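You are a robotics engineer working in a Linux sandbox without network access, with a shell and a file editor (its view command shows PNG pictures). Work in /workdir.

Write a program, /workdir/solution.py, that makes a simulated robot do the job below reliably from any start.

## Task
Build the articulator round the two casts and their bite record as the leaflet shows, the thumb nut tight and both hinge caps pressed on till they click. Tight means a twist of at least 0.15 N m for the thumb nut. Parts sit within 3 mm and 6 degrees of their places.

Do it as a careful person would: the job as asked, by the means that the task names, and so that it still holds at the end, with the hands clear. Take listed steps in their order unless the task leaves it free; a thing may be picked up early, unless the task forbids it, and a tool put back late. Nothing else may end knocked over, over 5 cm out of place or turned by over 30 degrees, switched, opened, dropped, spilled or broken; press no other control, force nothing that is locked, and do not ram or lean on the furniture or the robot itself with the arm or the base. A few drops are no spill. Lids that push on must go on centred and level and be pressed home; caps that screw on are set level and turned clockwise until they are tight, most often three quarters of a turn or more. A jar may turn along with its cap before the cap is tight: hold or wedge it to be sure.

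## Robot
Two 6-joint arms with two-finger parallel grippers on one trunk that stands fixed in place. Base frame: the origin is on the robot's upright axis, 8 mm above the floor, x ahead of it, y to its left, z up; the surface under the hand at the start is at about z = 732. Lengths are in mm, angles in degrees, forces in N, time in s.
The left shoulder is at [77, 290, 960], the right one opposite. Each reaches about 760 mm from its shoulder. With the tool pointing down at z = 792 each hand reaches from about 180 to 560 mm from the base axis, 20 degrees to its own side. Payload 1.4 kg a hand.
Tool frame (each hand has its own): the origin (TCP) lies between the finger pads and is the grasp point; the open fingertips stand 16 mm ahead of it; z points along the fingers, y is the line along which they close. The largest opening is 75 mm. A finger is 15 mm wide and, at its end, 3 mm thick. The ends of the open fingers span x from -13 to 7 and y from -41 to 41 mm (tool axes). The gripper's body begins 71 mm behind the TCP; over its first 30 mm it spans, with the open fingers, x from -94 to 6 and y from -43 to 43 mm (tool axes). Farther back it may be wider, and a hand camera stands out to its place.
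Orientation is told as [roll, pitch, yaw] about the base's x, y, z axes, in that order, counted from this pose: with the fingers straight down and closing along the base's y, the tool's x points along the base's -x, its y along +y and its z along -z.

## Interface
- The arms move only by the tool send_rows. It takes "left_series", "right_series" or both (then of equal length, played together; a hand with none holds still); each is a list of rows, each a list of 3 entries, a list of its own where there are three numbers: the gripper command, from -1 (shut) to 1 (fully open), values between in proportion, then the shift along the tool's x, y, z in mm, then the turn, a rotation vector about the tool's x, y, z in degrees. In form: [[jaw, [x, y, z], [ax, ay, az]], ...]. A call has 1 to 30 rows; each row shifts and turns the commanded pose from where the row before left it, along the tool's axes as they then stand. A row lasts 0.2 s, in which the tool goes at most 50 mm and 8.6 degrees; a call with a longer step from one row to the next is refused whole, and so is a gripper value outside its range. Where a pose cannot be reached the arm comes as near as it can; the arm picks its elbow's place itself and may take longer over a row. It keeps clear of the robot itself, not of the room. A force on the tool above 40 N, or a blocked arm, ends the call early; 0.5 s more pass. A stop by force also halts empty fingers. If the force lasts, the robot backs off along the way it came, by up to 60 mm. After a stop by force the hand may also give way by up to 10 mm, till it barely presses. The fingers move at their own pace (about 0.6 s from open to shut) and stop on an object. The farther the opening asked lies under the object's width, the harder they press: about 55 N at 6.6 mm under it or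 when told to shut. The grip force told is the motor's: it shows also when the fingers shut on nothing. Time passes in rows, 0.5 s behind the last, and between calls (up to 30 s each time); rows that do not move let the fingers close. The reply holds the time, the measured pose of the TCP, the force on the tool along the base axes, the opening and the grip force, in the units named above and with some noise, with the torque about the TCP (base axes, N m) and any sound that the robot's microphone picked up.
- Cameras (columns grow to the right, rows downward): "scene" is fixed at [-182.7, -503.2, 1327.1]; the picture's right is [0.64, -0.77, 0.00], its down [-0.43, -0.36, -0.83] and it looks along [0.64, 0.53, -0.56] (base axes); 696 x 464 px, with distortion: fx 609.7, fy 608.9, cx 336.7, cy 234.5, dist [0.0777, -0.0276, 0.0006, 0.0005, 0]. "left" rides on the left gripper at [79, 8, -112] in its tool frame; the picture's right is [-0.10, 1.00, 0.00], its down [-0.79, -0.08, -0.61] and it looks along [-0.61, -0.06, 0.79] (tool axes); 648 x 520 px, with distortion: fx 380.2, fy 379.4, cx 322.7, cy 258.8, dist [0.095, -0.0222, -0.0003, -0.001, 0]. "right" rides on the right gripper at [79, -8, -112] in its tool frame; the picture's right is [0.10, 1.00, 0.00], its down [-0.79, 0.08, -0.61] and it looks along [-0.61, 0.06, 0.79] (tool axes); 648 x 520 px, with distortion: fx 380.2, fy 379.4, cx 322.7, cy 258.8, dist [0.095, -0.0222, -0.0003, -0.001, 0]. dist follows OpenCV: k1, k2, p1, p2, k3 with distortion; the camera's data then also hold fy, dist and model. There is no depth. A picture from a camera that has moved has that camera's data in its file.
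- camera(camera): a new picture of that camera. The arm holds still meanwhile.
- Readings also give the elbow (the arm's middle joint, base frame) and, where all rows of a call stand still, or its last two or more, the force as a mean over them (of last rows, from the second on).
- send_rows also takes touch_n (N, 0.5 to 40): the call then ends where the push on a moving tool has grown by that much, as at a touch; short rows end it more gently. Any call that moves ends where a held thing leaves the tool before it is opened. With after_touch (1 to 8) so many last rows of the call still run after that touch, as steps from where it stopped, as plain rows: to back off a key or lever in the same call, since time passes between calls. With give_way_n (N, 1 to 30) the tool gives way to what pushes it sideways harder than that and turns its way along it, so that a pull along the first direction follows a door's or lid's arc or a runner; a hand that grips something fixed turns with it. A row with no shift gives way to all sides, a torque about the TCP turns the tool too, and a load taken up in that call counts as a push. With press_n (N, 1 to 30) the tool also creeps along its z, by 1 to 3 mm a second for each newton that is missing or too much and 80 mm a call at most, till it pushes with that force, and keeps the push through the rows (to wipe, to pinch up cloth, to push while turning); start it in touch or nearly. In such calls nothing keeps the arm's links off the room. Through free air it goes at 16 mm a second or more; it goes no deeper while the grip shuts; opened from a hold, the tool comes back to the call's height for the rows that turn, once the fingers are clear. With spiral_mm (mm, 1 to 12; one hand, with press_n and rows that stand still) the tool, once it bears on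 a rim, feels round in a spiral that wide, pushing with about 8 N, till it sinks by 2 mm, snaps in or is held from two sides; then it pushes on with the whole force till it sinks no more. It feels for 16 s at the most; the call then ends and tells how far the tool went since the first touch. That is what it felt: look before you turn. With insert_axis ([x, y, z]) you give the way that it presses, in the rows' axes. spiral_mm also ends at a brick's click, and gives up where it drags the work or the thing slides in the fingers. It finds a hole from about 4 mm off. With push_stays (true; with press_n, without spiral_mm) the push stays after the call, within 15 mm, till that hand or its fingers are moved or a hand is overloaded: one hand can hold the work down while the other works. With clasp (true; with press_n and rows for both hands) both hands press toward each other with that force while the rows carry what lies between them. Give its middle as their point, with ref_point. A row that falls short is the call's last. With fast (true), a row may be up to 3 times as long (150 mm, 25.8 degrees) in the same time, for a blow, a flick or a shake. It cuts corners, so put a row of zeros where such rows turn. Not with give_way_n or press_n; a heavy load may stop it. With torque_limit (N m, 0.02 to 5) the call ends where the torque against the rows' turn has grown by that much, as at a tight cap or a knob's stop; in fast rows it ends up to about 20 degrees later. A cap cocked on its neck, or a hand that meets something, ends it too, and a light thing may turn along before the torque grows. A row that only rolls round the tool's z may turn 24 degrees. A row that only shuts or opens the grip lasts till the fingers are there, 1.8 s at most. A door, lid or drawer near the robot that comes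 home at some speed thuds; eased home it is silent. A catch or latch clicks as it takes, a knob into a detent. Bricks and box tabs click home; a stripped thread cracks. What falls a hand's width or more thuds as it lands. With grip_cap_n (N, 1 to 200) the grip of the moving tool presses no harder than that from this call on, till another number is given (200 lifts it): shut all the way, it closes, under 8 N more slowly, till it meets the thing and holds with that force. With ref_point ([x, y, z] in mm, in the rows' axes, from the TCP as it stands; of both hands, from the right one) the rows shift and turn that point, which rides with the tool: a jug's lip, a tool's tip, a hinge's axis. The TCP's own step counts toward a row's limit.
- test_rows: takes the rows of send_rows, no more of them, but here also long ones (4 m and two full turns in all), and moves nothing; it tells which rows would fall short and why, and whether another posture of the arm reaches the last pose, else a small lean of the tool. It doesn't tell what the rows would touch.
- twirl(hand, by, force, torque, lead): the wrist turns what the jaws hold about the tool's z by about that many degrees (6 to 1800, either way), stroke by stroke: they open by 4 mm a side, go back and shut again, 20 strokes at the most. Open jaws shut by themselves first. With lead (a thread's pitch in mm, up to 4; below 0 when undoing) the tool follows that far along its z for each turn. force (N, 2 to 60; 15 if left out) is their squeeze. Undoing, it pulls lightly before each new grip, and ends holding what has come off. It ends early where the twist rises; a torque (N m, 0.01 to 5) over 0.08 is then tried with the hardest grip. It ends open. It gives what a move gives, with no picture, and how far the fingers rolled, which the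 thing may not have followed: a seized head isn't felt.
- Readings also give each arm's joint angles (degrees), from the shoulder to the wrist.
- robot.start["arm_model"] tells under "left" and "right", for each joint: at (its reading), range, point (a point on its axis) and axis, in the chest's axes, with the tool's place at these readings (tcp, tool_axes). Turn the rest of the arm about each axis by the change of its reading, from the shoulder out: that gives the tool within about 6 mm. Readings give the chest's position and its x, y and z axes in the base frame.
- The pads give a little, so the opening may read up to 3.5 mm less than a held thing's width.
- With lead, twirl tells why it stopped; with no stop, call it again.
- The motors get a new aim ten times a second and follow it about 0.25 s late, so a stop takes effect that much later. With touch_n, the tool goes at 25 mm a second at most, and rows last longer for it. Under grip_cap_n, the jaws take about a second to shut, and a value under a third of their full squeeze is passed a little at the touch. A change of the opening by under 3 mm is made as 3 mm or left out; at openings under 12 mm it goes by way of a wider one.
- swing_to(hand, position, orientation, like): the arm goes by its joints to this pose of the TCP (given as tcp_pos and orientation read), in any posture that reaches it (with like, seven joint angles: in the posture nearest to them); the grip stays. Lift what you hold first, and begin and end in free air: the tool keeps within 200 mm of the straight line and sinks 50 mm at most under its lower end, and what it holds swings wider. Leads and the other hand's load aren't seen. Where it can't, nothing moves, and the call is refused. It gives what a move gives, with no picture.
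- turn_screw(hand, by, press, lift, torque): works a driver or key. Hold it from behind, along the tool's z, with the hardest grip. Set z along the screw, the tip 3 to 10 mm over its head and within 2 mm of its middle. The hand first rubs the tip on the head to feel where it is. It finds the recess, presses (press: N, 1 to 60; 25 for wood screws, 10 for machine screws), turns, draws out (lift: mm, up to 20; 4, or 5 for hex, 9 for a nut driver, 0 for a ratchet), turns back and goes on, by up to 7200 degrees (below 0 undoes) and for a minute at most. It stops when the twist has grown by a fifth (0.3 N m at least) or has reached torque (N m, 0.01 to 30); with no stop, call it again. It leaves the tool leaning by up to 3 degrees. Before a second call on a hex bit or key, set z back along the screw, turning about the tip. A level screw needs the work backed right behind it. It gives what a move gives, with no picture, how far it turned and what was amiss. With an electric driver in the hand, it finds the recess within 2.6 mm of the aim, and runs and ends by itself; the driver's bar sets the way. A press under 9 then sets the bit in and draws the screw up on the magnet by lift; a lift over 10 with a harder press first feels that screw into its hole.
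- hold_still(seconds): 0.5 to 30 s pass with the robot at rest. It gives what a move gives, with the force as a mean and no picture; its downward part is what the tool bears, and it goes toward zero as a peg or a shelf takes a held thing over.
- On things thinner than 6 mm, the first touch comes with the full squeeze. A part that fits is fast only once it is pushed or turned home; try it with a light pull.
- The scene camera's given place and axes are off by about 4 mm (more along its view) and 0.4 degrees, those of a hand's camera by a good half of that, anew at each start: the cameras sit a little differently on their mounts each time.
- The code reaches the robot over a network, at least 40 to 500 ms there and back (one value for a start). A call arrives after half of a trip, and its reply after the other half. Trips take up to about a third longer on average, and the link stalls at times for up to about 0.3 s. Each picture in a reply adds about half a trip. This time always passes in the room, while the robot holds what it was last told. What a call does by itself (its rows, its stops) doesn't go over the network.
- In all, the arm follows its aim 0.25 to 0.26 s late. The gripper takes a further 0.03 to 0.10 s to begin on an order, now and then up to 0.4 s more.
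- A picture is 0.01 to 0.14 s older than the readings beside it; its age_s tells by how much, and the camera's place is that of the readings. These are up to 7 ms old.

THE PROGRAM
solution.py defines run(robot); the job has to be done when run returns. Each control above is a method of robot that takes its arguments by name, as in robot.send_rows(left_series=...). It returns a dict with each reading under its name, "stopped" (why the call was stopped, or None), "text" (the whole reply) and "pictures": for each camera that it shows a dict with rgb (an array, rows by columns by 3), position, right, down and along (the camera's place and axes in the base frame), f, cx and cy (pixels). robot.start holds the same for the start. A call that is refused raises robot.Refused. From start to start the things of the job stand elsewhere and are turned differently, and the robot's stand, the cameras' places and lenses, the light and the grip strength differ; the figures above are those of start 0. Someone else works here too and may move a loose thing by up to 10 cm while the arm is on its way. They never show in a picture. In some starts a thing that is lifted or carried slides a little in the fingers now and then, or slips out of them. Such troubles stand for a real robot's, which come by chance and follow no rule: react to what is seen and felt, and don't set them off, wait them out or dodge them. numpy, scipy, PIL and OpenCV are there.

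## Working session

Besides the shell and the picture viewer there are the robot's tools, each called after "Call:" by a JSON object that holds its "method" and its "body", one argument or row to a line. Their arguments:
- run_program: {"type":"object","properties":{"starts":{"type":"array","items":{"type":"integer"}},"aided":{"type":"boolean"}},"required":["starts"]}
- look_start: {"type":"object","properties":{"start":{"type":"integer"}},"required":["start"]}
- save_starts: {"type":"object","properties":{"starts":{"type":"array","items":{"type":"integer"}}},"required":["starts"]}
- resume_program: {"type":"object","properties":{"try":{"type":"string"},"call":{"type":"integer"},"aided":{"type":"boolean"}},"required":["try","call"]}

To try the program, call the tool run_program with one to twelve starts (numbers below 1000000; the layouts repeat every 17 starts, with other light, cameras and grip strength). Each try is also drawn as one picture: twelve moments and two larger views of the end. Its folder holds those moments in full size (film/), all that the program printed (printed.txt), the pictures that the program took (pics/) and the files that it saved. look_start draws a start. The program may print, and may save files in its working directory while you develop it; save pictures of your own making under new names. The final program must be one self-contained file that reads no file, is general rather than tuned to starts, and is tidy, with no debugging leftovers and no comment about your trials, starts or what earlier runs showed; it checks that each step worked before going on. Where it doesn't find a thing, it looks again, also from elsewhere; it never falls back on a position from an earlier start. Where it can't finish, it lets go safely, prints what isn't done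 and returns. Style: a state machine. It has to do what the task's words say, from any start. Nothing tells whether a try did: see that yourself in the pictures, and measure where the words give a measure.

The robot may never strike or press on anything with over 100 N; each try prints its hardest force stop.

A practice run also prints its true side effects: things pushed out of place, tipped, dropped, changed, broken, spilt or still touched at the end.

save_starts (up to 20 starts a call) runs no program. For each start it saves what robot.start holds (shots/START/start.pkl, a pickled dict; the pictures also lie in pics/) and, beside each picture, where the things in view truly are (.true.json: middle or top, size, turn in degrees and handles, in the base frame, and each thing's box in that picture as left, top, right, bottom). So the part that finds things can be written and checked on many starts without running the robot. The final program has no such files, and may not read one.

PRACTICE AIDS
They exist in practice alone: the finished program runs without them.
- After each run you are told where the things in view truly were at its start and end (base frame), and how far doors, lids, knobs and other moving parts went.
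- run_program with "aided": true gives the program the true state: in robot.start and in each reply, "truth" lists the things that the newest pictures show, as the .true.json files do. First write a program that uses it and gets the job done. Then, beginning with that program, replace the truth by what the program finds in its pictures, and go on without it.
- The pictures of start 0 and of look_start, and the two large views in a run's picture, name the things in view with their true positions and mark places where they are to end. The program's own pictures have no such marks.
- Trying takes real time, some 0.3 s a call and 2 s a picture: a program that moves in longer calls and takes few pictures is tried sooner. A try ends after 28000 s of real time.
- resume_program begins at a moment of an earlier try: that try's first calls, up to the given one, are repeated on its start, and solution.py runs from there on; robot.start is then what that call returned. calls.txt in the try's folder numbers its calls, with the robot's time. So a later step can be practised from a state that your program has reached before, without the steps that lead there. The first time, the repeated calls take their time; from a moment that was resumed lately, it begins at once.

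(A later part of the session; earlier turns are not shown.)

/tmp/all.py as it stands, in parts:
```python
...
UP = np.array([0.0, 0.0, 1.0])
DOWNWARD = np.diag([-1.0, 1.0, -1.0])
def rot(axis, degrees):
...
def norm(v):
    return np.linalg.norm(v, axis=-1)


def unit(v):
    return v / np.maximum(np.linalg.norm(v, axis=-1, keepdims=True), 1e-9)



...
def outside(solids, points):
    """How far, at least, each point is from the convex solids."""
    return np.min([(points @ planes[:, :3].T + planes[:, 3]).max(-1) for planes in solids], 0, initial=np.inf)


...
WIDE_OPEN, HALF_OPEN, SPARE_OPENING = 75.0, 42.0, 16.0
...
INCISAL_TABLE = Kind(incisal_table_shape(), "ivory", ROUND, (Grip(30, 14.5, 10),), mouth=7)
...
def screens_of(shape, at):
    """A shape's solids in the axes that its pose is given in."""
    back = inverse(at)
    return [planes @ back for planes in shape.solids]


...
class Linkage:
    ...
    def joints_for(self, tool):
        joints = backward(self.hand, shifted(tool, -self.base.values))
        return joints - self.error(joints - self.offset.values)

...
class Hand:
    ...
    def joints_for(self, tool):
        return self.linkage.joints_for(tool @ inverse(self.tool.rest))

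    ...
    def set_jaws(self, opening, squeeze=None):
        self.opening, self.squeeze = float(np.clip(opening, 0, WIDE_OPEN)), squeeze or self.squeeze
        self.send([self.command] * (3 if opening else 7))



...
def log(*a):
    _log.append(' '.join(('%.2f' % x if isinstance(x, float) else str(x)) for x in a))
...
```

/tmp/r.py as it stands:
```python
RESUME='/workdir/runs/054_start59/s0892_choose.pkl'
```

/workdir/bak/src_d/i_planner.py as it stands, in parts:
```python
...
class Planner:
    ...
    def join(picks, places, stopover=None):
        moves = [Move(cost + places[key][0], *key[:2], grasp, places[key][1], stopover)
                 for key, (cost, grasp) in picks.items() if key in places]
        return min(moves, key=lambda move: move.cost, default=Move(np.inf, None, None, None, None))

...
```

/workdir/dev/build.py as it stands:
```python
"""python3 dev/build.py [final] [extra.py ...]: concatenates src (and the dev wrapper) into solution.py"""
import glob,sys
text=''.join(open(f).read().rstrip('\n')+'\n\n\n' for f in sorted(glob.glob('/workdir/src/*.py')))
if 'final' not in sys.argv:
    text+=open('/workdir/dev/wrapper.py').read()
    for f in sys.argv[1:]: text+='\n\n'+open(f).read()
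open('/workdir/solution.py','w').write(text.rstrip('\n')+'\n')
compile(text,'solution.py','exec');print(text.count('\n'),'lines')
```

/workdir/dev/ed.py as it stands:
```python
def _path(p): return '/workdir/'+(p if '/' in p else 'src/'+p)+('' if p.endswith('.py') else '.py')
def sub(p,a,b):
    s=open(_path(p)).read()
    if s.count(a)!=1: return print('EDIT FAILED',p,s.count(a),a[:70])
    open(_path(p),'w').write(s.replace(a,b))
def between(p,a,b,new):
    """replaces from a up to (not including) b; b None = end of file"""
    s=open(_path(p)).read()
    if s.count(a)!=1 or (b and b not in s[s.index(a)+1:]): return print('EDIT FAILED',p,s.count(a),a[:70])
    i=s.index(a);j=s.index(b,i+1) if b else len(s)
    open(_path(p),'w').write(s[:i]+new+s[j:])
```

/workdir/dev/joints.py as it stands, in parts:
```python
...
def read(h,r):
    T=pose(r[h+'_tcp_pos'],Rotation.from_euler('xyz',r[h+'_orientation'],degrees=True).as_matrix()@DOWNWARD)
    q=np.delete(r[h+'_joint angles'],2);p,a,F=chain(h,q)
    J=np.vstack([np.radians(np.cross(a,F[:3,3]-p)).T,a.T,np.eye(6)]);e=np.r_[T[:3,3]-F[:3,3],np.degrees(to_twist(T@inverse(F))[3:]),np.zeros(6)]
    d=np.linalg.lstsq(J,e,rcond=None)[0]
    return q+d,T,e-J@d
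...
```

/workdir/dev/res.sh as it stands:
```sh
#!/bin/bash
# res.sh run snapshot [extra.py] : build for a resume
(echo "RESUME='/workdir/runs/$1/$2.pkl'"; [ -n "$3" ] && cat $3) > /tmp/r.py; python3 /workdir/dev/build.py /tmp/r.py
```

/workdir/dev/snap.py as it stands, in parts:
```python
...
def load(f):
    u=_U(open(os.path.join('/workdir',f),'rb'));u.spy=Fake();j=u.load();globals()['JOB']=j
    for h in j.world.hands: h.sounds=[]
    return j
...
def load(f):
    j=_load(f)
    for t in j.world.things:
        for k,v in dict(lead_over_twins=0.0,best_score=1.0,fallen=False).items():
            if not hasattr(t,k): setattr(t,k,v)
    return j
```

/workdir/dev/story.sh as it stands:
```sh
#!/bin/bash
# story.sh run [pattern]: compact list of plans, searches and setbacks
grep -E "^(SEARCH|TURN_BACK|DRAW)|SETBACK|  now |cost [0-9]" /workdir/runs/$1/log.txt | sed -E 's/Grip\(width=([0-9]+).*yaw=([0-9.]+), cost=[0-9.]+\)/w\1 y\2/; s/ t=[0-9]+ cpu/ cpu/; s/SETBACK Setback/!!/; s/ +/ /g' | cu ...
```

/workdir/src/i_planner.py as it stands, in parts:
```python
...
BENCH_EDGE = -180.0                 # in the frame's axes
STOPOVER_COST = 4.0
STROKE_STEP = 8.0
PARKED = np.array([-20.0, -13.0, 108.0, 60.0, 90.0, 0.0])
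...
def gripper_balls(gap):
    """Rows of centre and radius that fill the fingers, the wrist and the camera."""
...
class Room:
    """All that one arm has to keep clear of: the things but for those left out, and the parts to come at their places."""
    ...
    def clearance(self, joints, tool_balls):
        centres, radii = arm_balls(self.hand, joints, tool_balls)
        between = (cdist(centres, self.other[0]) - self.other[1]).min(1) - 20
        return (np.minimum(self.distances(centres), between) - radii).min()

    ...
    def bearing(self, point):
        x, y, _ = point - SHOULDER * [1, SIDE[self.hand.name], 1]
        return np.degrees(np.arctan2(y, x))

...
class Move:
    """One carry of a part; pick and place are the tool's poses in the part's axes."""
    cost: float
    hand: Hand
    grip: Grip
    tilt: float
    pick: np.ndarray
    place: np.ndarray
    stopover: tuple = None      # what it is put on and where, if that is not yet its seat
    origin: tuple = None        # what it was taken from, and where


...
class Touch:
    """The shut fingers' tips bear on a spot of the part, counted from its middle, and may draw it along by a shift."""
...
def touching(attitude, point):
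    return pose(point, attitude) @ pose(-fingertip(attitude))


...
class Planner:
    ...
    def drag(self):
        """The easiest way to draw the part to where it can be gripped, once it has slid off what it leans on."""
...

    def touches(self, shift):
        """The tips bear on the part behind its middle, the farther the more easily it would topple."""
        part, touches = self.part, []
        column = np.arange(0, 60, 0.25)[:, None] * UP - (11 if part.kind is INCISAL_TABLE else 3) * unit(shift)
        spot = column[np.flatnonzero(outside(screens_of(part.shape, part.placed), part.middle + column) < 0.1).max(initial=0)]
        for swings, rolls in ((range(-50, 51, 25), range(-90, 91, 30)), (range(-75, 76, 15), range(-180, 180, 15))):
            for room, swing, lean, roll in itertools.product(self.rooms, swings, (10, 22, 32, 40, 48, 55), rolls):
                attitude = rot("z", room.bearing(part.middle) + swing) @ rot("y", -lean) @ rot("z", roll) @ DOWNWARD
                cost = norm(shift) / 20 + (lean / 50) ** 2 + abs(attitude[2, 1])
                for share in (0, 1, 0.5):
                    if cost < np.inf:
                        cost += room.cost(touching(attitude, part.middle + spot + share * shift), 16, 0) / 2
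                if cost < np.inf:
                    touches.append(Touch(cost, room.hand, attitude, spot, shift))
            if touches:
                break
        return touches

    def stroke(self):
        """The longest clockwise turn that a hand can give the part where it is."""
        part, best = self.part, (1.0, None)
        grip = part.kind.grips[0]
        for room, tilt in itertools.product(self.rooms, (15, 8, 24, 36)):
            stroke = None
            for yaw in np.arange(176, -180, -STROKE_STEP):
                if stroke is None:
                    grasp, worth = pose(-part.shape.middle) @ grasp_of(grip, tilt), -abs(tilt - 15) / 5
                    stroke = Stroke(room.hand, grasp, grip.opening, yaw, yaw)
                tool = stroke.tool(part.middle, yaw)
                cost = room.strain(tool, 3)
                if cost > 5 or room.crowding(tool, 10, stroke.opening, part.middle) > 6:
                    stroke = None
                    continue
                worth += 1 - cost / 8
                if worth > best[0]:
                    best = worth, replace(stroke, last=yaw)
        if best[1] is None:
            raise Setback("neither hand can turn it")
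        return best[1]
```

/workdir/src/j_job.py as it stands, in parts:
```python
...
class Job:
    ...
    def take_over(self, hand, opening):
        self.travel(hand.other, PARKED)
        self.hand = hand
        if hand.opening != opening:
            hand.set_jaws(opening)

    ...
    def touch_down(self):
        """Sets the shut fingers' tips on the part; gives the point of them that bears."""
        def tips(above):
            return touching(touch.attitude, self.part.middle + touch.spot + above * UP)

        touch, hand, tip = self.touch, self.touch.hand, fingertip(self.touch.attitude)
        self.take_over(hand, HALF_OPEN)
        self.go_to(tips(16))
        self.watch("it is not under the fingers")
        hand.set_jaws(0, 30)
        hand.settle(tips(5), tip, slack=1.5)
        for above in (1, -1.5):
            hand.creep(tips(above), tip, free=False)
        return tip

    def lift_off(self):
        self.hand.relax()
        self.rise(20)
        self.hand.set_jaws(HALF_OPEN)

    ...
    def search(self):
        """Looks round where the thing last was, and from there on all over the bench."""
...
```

```bash
cd /workdir; head -24 runs/055_start59/log.txt | cut -c1-220; ls runs/055_start59 | head -30; ls runs/055_start59/film
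```

```text
CHOOSE left cap #892 t=0 cpu=1
LOOK_AHEAD left cap #892 t=0 cpu=1
PLAN left cap #892 t=0 cpu=1
MAKE_ROOM left cap #892 t=0 cpu=1
    touch left cost 10.2 lean 40 [ 6.95 39.39  0.  ]
DRAW left cap #892 t=0 cpu=6
    jaws #893 (42.0,) 42.00 0.1 F [ 0.2 -0.1  0.9]
    follow #894 l 3 [520. 148. 904.] q [ 15.  30.  84.  38.  73. -33.] err [-0.11 -0.28 -0.02 -0.23 -0.03 -0.1 ] load [ 0.15  0.28 -1.66  1.3   0.04 -0.03] fr [0.24 1.07 1.08 0.88 0.73 0.47]
    follow #895 l 23 [577.  75. 907.] q [ 9. 59. 47. 62. 52. 91.] err [ 0.28 -0.83  1.31 -0.17  0.53 -0.24] load [-0.01  0.74 -1.66  1.3  -0.26  0.11] fr [0.21 1.4  1.04 0.78 0.8  0.52]
    follow #896 l 9 [591.  67. 870.] q [ 8. 64. 54. 43. 38. 92.] err [ -1.37  -4.93  -2.2    1.2  -13.29   1.06] load [-0.01  0.74 -1.66  1.3  -0.26  0.11] fr [0.21 1.43 1.04 0.82 0.8  0.52]
  look #897 p1 l 1.4s !ffra 46/40, llea 82/28, mpla 59/42, lcas 69/62, !brec 1/30, ucas 82/57, !lpos 18/51, !rpos 12/39, aarm 64/56, !tnut 17/76, !lcap 0/36
    jaws #898 (0, 30) 0.00 3.8 F [-2.5  4.1 12.7]
    follow #899 l 12 [612.  67. 852.] q [ 8. 67. 52. 36. 42. 92.] err [-0.86 -3.91 -3.33 -4.66 -9.45  0.93] load [-0.01  0.74 -1.66  1.3  -0.26  0.11] fr [0.21 1.45 1.06 0.86 0.8  0.52]
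  SETBACK Setback('the hand has met something')
RECOVER left cap #900 t=1841 cpu=7
    jaws #901 (16.0,) 16.20 0.8 F [-3.2  1.6  4.7]
    follow #902 l 6 [595.  65. 888.] q [ 8. 62. 56. 39. 37. 93.] err [-0.19  1.01 -0.14  1.27 -0.72 -0.14] load [-0.01  0.19 -1.58  0.97 -0.26  0.11] fr [0.21 1.59 1.08 0.78 0.8  0.52]
LOOK_AGAIN left cap #902 t=1845 cpu=7
    jaws #903 (75.0,) 75.10 0.0 F [ 1.1 -1.   0. ]
    follow #904 l 7 [539.  87. 885.] q [ 6. 49. 82. 29. 37. 90.] err [ 0.27  0.36 -0.03 -0.22  0.02 -0.02] load [-0.16 -0.01 -1.57  1.09 -0.26  0.12] fr [0.27 1.51 1.01 0.74 0.8  0.51]
    follow #905 l 23 [465. 167. 862.] q [ 14.  21. 108.  23.  73. -33.] err [-0.28  0.04 -0.16 -0.03 -0.13  0.19] load [-0.   -0.03 -1.48  1.11 -0.19  0.01] fr [0.32 1.27 1.06 0.77 0.81 0.55]
    follow #906 l 5 [523. 146. 864.] q [ 15.  33.  90.  30.  73. -32.] err [ 0.05  0.   -0.58  0.19  0.21  0.13] load [-0.02 -0.03 -1.16  1.   -0.26 -0.03] fr [0.31 1.42 1.03 0.75 0.8  0.53]
  look #907 p2 l 1.3s ffra 77/53, llea 84/40, itab 92/63, mpla 90/58, lcas 89/75, brec 72/55, !ucas 7/33, !lpos 13/87, aarm 58/38, !tnut 32/76, lcap 68/84, rcap 99/100
      surprise frame [ 8.47  8.27 -0.31  0.14 -0.27 -6.62]
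calls.pkl
calls.txt
film
film.png
log.txt
pics
printed.txt
s0892_choose.pkl
s0900_recover.pkl
s0914_choose.pkl
s0914_search.pkl
s0951_choose.pkl
s0951_recover.pkl
s0959_choose.pkl
s0959_recover.pkl
s0963_choose.pkl
s0963_recover.pkl
s0966_choose.pkl
s0966_recover.pkl
s0969_choose.pkl
s0969_recover.pkl
s0972_choose.pkl
s0972_recover.pkl
s0975_choose.pkl
s0975_recover.pkl
solution.py
start.pkl
v0897.jpg
v0907.jpg
v0909.jpg
00_0s.png
01_51s.png
02_106s.png
03_199s.png
04_314s.png
05_493s.png
06_724s.png
07_899s.png
08_1110s.png
09_1442s.png
10_1779s.png
11_2092s.png
```

View /workdir/runs/055_start59/film.png

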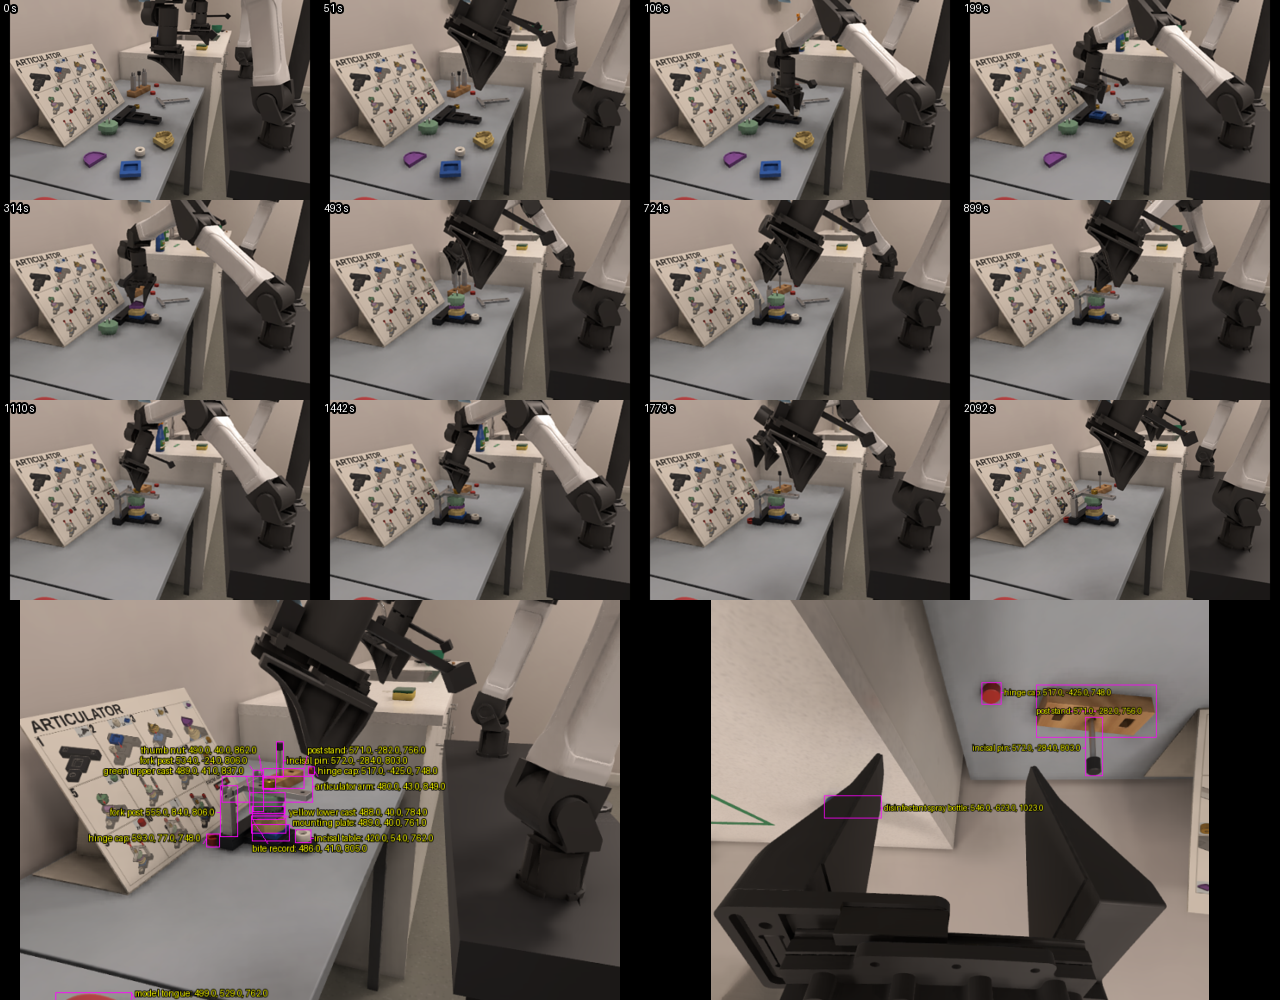

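```bash
cd /workdir; cat > /tmp/e1.py <<'EOF'
from ed import *
between('i_planner.py','    def touches(self, shift):','    def stroke(self):','''    def touches(self, shift):
        """The tips bear on the part behind its middle, the farther the more easily it would topple."""
        part, touches = self.part, []
        column = np.arange(0, 60, 0.25)[:, None] * UP - (11 if part.kind is INCISAL_TABLE else 3) * unit(shift)
        spot = column[np.flatnonzero(outside(screens_of(part.shape, part.placed), part.middle + column) < 0.1).max(initial=0)]
        for opening, swings, rolls in (ROOMY, CRAMPED):
            for room, swing, lean, roll in itertools.product(self.rooms, swings, (10, 22, 32, 40, 48, 55), rolls):
                attitude = rot("z", room.bearing(part.middle) + swing) @ rot("y", -lean) @ rot("z", roll) @ DOWNWARD
                cost = norm(shift) / 20 + (lean / 50) ** 2 + abs(attitude[2, 1])
                for share, above, gap in ((0, 0, 0), (1, 0, 0), (0.5, 0, 0), (0, 12, opening), (1, 16, opening)):
                    if cost < np.inf:
                        cost += room.cost(touching(attitude, part.middle + spot + share * shift + above * UP), 8, gap) / 3
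                if cost < np.inf:
                    touches.append(Touch(cost, room.hand, opening, attitude, spot, shift))
            if touches:
                break
        return touches

''')
sub('i_planner.py','''    hand: Hand
    attitude: np.ndarray
    spot''','''    hand: Hand
    opening: float              # of the fingers as they come and go
    attitude: np.ndarray
    spot''')
sub('i_planner.py','''STOPOVER_COST = 4.0
''','''ROOMY = HALF_OPEN, range(-50, 51, 25), range(-90, 91, 30)    # for a touch: the opening, and the swings and rolls to try
CRAMPED = 0, range(-75, 76, 15), range(-180, 180, 15)
STOPOVER_COST = 4.0
''')
sub('j_job.py','self.take_over(hand, HALF_OPEN)','self.take_over(hand, touch.opening)')
sub('j_job.py','self.hand.set_jaws(HALF_OPEN)','self.hand.set_jaws(self.touch.opening)')
EOF
dev/py /tmp/e1.py; grep -n HALF_OPEN src/*; cat > /tmp/t.py <<'EOF'
from snap import *
j=load('runs/054_start59/s0892_choose.pkl');w=j.world;p=w.named['left cap']
t=time.time();d=Planner(w,p).drag();print(time.time()-t,d and (d.cost,d.hand.name,d.opening,d.shift,d.hand.joints_for(touching(d.attitude,p.middle))))
room=Room(w,d.hand)
for gap in (0,42):
    print(gap,[round(float(room.clearance(d.hand.joints_for(touching(d.attitude,p.middle+d.spot+z*UP)),gripper_balls(gap))),1) for z in range(16,200,12)])
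for f in ('runs/054_start1002/s0042_choose.pkl',):
    j=load(f);w=j.world;p=w.named['incisal table'];d=Planner(w,p).drag();print(d.cost,d.opening,d.shift)
EOF
dev/py /tmp/t.py
```

```text
src/c_parts.py:5:WIDE_OPEN, HALF_OPEN, SPARE_OPENING = 75.0, 42.0, 16.0
src/i_planner.py:9:ROOMY = HALF_OPEN, range(-50, 51, 25), range(-90, 91, 30)    # for a touch: the opening, and the swings and rolls to try
4.310479402542114 (np.float64(11.126493033414773), 'left', 0, array([ 6.95, 39.39,  0.  ]), array([ 8.58, 72.31, 55.47, 40.1 , 51.32, 90.51]))
0 [6.0, 6.0, 6.1, 6.2, 6.3, 9.7, 12.6, 14.6, 18.1, 20.8, 31.8, 43.8, 55.8, 66.4, 74.8, 85.0]
42 [-5.7, -5.9, -6.1, -6.3, -6.5, -4.4, -2.9, -0.7, 4.0, 16.0, 28.0, 40.0, 52.0, 64.0, 72.1, 81.1]
4.202196595527435 42.0 [  6.95 -39.39   0.  ]
```

```bash
cd /workdir; bash dev/res.sh 054_start59 s0892_choose
```

```text
2877 lines
```

Call:
{"method": "resume_program", "body": {
  "try": "054_start59",
  "call": 892,
  "aided": true
}}

```text
start 59: the program ran to its end; ended at 2501 s after 300 calls; force stops 0; side effects: none; picture: runs/056_start59/film.png
truly, at the start (base frame, mm): incisal table middle [398.0, 266.0, 752.0], turned 53.0 degrees; mounting plate middle [397.0, 349.0, 751.0], turned 108.0 degrees; yellow lower cast middle [338.0, 187.0, 761.0], turned -36.0 degrees; bite record middle [525.0, 318.0, 746.0], turned 69.0 degrees; green upper cast middle [543.0, 157.0, 771.0], turned -101.0 degrees; fork post middle [591.0, -234.0, 808.0], turned -107.0 degrees; fork post middle [562.0, -329.0, 808.0], turned -107.0 degrees; articulator arm middle [375.0, -198.0, 747.0], turned -61.0 degrees; incisal pin middle [577.0, -283.0, 803.0], turned -107.0 degrees; hinge cap middle [517.0, -425.0,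 748.0], turned -4.0 degrees; hinge cap middle [503.0, -286.0, 748.0], turned -94.0 degrees; thumb nut middle [525.0, -85.0, 748.0], turned 85.0 degrees; articulator frame middle [471.0, 34.0, 755.0], turned -94.0 degrees; disinfectant spray bottle middle [546.0, -623.0, 1023.0], turned -94.0 degrees; articulator leaflet middle [717.0, 64.0, 874.0], turned -95.0 degrees
truly, at the end (base frame, mm): incisal table middle [409.0, 38.0, 762.0], turned 16.0 degrees; mounting plate middle [481.0, 34.0, 761.0], turned 85.0 degrees; yellow lower cast middle [481.0, 34.0, 784.0], turned -95.0 degrees; bite record middle [478.0, 33.0, 805.0], turned -93.0 degrees; green upper cast middle [480.0, 33.0, 837.0], turned -92.0 degrees; fork post middle [541.0, 84.0, 806.0], turned -94.0 degrees; fork post middle [533.0, -25.0, 806.0], turned -94.0 degrees; articulator arm middle [470.0, 34.0, 849.0], turned -94.0 degrees; incisal pin middle [409.0, 38.0, 823.0], turned -43.0 degrees; hinge cap middle [533.0, -25.0, 863.0], turned 94.0 degrees; hinge cap middle [541.0, 84.0, 863.0], turned 92.0 degrees; thumb nut middle [480.0, 33.0, 862.0], turned 73.0 degrees; disinfectant spray bottle middle [546.0, -623.0, 1023.0], turned -94.0 degrees; model tongue middle [499.0, 529.0, 762.0], turned -94.0 degrees; post stand middle [571.0, -282.0, 756.0], turned -108.0 degrees
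truly, parts that move: disinfectant spray bottle trigger turns from 0 (shut) to 20 (open) degrees: -0 at the start, -0 to -0 on the way, -0 at the end
draw, left cap: it did not follow the fingers
the left cap has clicked
the right cap has clicked
calls 1192 pics 58 clock 2501 cpu 74
```

```bash
cd /workdir; bash dev/story.sh 056_start59; head -40 runs/056_start59/log.txt | cut -c1-200
```

```text
 touch left cost 11.1 lean 40 [ 6.95 39.39 0. ]|DRAW left cap #892 cpu=5| !!('it did not follow the fingers')|SEARCH left cap #924 cpu=10| now True [580.85 102.65 748.73] tilt 90| touch left cost 4.9 lean 40 [20. 34.64 0. ]|DRAW left cap #942 cpu=30| now True [593.39 123.16 748.56] tilt 90| left cap left w27 y0.0 tilt -102 cost 13.1 stopover| left cap left w27 y0.0 tilt -39 cost 4.4 | touch left cost 0.4 lean 32 [0. 0. 0.]| right cap right w27 y0.0 tilt 49 cost 3.8 | touch right cost 0.4 lean 32 [0. 0. 0.]| incisal pin right w18 y0.0 tilt 24 cost 0.7 |
CHOOSE left cap #892 t=0 cpu=0
LOOK_AHEAD left cap #892 t=0 cpu=0
PLAN left cap #892 t=0 cpu=0
MAKE_ROOM left cap #892 t=0 cpu=1
    touch left cost 11.1 lean 40 [ 6.95 39.39  0.  ]
DRAW left cap #892 t=0 cpu=5
    jaws #893 (0,) 0.00 38.2 F [ 0.1 -0.1  1. ]
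    follow #894 l 3 [521. 148. 904.] q [ 15.  30.  85.  38.  73. -33.] err [-0.08 -0.26 -0.04 -0.28 -0.   -0.03] load [ 0.15  0.27 -1.65  1.32  0.04 -0.03] fr [0.24 1.08 1.08 0.89 0.73 0.47]
    follow #895 l 23 [575.  76. 903.] q [ 9. 59. 47. 62. 52. 91.] err [ 0.2  -0.5   1.6  -0.07  0.43 -0.26] load [ 0.04  0.54 -1.65  1.32 -0.2   0.12] fr [0.21 1.34 1.04 0.78 0.78 0.52]
    follow #896 l 9 [578.  76. 776.] q [ 9. 70. 56. 42. 52. 91.] err [ 0.13  0.55 -0.15  0.22  0.21 -0.06] load [ 0.04  0.24 -1.57  1.2  -0.2   0.12] fr [0.21 1.26 1.   0.81 0.78 0.52]
  look #897 p1 l 0.5s ffra 81/30, mpla 58/44, lcas 98/56, brec 94/31, lpos 57/85, lcap 95/22
      surprise frame [-1.11  0.84 -1.33 -0.01 -0.01 -0.13]
      surprise left cap [-0.51  0.18 -1.41 -0.01 -0.01 -0.14]
    jaws #898 (0, 30) 0.00 37.4 F [-0.8  0.1  0.7]
    creep #899 [ 2.8  2.5 -6.7 -0.4 -0.5  0.3] -> [-1.4  2.  -3.2  0.1  0.6  0.2] dq [-0.23  0.62 -0.06 -1.82 -0.28  0.02] F [-3.   0.2  2.1]
    creep #900 [-1.4  2.  -3.2  0.1  0.6  0.2] -> [ 1.6  0.1 -0.5 -0.7 -0.3  0.1] dq [ 0.06 -0.08  0.09  1.09  0.8  -0.01] F [ 1.6 -0.1  0.6]
    creep #901 [ 1.6  0.1 -0.5 -0.7 -0.3  0.1] -> [ 0.4  0.3 -0.7 -0.7  0.1  0.1] dq [ 0.03  0.02 -0.   -0.43 -0.03 -0.02] F [1.5 0.4 0.3]
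    creep #902 [ 0.4  0.3 -4.7 -0.7  0.1  0.1] -> [-1.7  0.7 -2.  -0.6  0.7  0.1] dq [ 0.05  0.46 -0.07 -1.05 -0.01  0.01] F [-3.8  0.6  1.1]
    creep #903 [-1.7  0.7 -4.5 -0.6  0.7  0.1] -> [-1.9  0.7 -1.  -0.6  0.5  0.1] dq [ 0.    0.68 -0.61  0.19  0.02 -0.  ] F [-2.6  1.7  0.1]
    follow #905 l 10 [583. 117. 750.] q [ 5. 74. 52. 46. 53. 85.] err [ 0.16  0.99  0.37  0.42  0.32 -0.15] load [-0.03  0.34 -1.57  1.19 -0.17  0.12] fr [0.24 1.3  0.99 0.73 0.8  0.52]
    follow #907 l 4 [579. 118. 763.] q [ 5. 72. 53. 48. 52. 85.] err [ 0.03  0.52  0.52  0.16 -0.02  0.08] load [-0.03  0.06 -1.74  1.11 -0.17  0.12] fr [0.24 1.39 0.95 0.7  0.8  0.52]
    jaws #908 (0,) 0.00 37.3 F [ 2.8 -0.1 -1.3]
  look #909 p2 l 0.4s ffra 79/24, mpla 83/25, lpos 89/66, !lcap 30/77
      surprise frame [ 0.03  0.72 -1.13  0.13 -0.1  -0.  ]
  SETBACK Setback('it did not follow the fingers')
RECOVER left cap #909 t=1854 cpu=6
    jaws #910 (16.0,) 15.90 0.0 F [ 1.8 -0.9 -1.2]
    follow #911 l 6 [573. 118. 790.] q [ 5. 67. 56. 50. 52. 85.] err [ 0.05 -0.03  0.8  -0.66  0.    0.02] load [-0.03  0.07 -2.18  1.47 -0.17  0.12] fr [0.24 1.37 0.87 0.78 0.8  0.52]
LOOK_AGAIN left cap #911 t=1859 cpu=6
    jaws #912 (75.0,) 75.10 0.0 F [ 1.3  0.2 -0.9]
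    follow #913 l 13 [453. 160. 831.] q [  0.  38. 103.  36.  52.  80.] err [ 0.1   0.3  -0.55 -0.36 -0.05  0.21] load [-0.09 -0.09 -1.87  1.67 -0.15 -0.  ] fr [0.26 1.17 0.83 0.72 0.79 0.56]
    follow #914 l 21 [390. 215. 863.] q [ 10.   4. 130.  19.  72. -34.] err [-0.   -0.27 -0.1  -0.08  0.16  0.29] load [-0.08  0.06 -1.82  1.71 -0.24 -0.16] fr [0.26 0.87 0.98 0.87 0.78 0.6 ]
    follow #915 l 10 [517. 184. 866.] q [ 11.  30.  95.  28.  73. -33.] err [-0.14 -0.11 -0.93  0.85  0.06 -0.04] load [-0.04  0.12 -1.3   1.24 -0.26 -0.15] fr [0.27 1.17 0.93 0.77 0.77 0.61]
  look #916 p3 l 1.1s ffra 73/51, llea 84/41, itab 80/36, mpla 94/56, lcas 97/77, brec 86/55, !ucas 47/50, lpos 87/70, aarm 83/26, tnut 82/84, !lcap 49/100, rcap 92/72
      surprise frame [-0.1  -0.02 -0.46  0.04 -0.04 -0.1 ]
    follow #917 l 12 [436. 100. 896.] q [ 32.  20. 101.  34. 109.  29.] err [ 0.41  0.37  0.28 -0.24 -0.14  0.11] load [-0.26 -0.08 -1.46  1.38 -0.18 -0.21] fr [0.21 1.15 0.9  0.79 0.79 0.59]
  look #918 p4 l 1.0s ffra 71/38, llea 85/45, mpla 96/47, lcas 98/55, brec 95/36, ucas 69/63, lpos 91/82, rpos 86/52, aarm 83/66, tnut 92/100, lcap 63/59
      surprise frame [ 0.51 -0.14  0.76 -0.06 -0.08  0.06]
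      surprise left cap [  8.57 -18.6    0.84  -0.07  -0.08   0.04]
    follow #919 l 16 [ 324.  392. 1018.] q [-20. -14. 108.  60.  90.  -1.] err [-0.17 -1.1   0.5   0.14 -0.2  -0.55] load [-0.17  0.47 -1.73  1.3  -0.07  0.09] fr [0.21 0.64 0.98 0.77 0.77 0.51]
```

```bash
cd /workdir; cat > dev/near.py <<'EOF'
"""near misses in dev logs: blocked moves, big forces, thuds, many pecks, big surprises"""
import glob,sys,re,collections,os,pickle
import numpy as np
vec=lambda s,k:np.array(re.search(k+r' \[(.*?)\]',s)[1].split(),float)
for run in sorted(sum([glob.glob(f'/workdir/runs/{r}*') for r in sys.argv[1:]],[])):
    if not os.path.exists(run+'/log.txt'): continue
    L=open(run+'/log.txt').read().split('\n');out=[];state='';looks=0
    calls=pickle.load(open(run+'/calls.pkl','rb'))
    states=[]
    for l in L:
        if l and not l.startswith(' '):
            m=re.match(r'(\S+) (.*)#(\d+)',l)
            if not m: continue
            if state.startswith('INSERT') and looks>6: out.append(f'{state} {looks} looks')
            state=f'{m[1]} {m[2]}#{m[3]}';looks=0;states.append((int(m[3]),state))
        elif l.startswith('  look'): looks+=1
        elif l.startswith('    follow') and not state.startswith(('SLACKEN','STRAIGHTEN','TIGHTEN')):
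            e=vec(l,'err')
            if np.abs(e).max()>2.6 and not state.startswith('PREPARE'): out.append(f'{state} {l.split()[1]} err {e.round(1)} q3 {vec(l," q")[2]:.0f}')
        elif 'surprise frame' in l and not state.startswith('SURVEY'):
            e=vec(l,'frame')
            if np.linalg.norm(e[:3])>6: out.append(f'{state} frame {e.round(1)}')
        elif 'heard' in l and 'snap' not in l: out.append(f'{state} {l.split()[0]} '+re.search("heard': '(.*?)'",l)[1]+(' slip' if 'left the tool' in l else ''))
    big=collections.defaultdict(float)
    for n,(name,k,rep) in enumerate(calls,1):
        for h in ('left','right'):
            if h+'_ft_force' in rep:
                st=[s for m,s in states if m<n][-1]
                f=np.linalg.norm(rep[h+'_ft_force'])
                if f>(16 if st.startswith('TIGHTEN') else 12) and not st.startswith('PRESS'): big[st]=max(big[st],f)
    out+=[f'{s} F{f:.0f}' for s,f in big.items()]
    print(os.path.basename(run),' | '.join(out))
EOF
python3 dev/near.py 037 042 051 053 054 | sed 's/ \+/ /g' | cut -c1-700
```

```text
037_start32 BRING left cap #626 #627 err [-0.1 1.3 -3.5 1.8 -0.2 -0.2] q3 22
037_start36 SEARCH bite record #55 frame [ 0.6 14.2 -36.9 5.3 -1.5 -0. ] | SEARCH bite record #55 frame [ 15.8 -12.9 12.8 -0.5 -2.3 0.8] | SEARCH bite record #55 frame [-4.6 7.7 -0.8 0.8 0.2 -0.5] | SEARCH bite record #55 frame [-12.1 9.3 -11.9 0.7 1.1 -0.7] | SEARCH bite record #55 frame [ 2.4 -10.9 7.2 -0.7 -0.5 1. ] | SEARCH bite record #55 frame [ 13.9 -14. 17.8 -1.2 -2.7 0.7] | SEARCH bite record #55 frame [ 5.7 -7.3 6.6 -0.8 -1. -0.4] | SEARCH bite record #55 frame [ 3.6 -4.6 4.2 -0.6 -0.5 0.1] | SEARCH bite record #55 frame [ 6.9 -5.9 6.1 -0.6 -1.2 0.3] | SEARCH bite record #55 frame [ 3.3 -3.9 3.2 -0.6 -0.3 0.3] | SEARCH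 bite record #55 frame [ 4.6 -3.8 7.2 -1. -1. 0.4] | SEARCH bite
037_start39 
037_start42 
037_start45 APPROACH thumb nut #346 #349 err [ 0.4 1.7 -5.7 0.6 0.1 0.2] q3 19
037_start47 
037_start48 
037_start50 
042_start1002 APPROACH incisal table #81 #84 err [-0.1 -1.7 3.2 -1.9 -0. -0.5] q3 38
042_start1015 
042_start1023 RELEASE right post #348 #350 err [-0. 0.3 -3. 0.9 0. -0. ] q3 33
042_start1045 
042_start1047 
042_start1067 BRING left post #292 #293 err [-0.1 -2.4 3.8 -2.2 -0. -0.1] q3 29
042_start1070 INSERT bite record #216 7 looks
042_start36 
051_start2016 
051_start3005 BRING left post #300 #301 err [-0. -2. 4.1 -2.1 -0. -0.1] q3 29 | BRING incisal pin #788 #790 thud slip
053_start4000 BRING upper cast #193 #194 thud, thud, thud slip
053_start4002 BRING left post #265 #267 err [-0.1 1.7 -4.2 1.9 -0.7 -0.2] q3 23
053_start4006 
054_start1002 APPROACH incisal table #60 #64 err [-0.1 0.7 -2.8 1.3 -0.1 0.1] q3 25 | INSERT incisal table #79 12 looks | INSERT incisal table #188 12 looks | BRING left post #620 #622 err [-0. 0.8 -2.7 1.3 0.2 -0.1] q3 30
054_start1015 APPROACH right cap #739 #743 err [ 0.2 -1.2 2.8 -1.6 -0.1 0.2] q3 57 | BRING right cap #760 #761 err [-0.1 -2.5 5.7 -2.6 0.1 0. ] q3 31
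054_start1045 
054_start4000 
054_start4002 
054_start4005 
054_start50 
054_start59 RELEASE left cap #833 #834 thud
```

```bash
cd /workdir; cp -r src bak/src_n; python3 dev/build.py
```

```text
2874 lines
```

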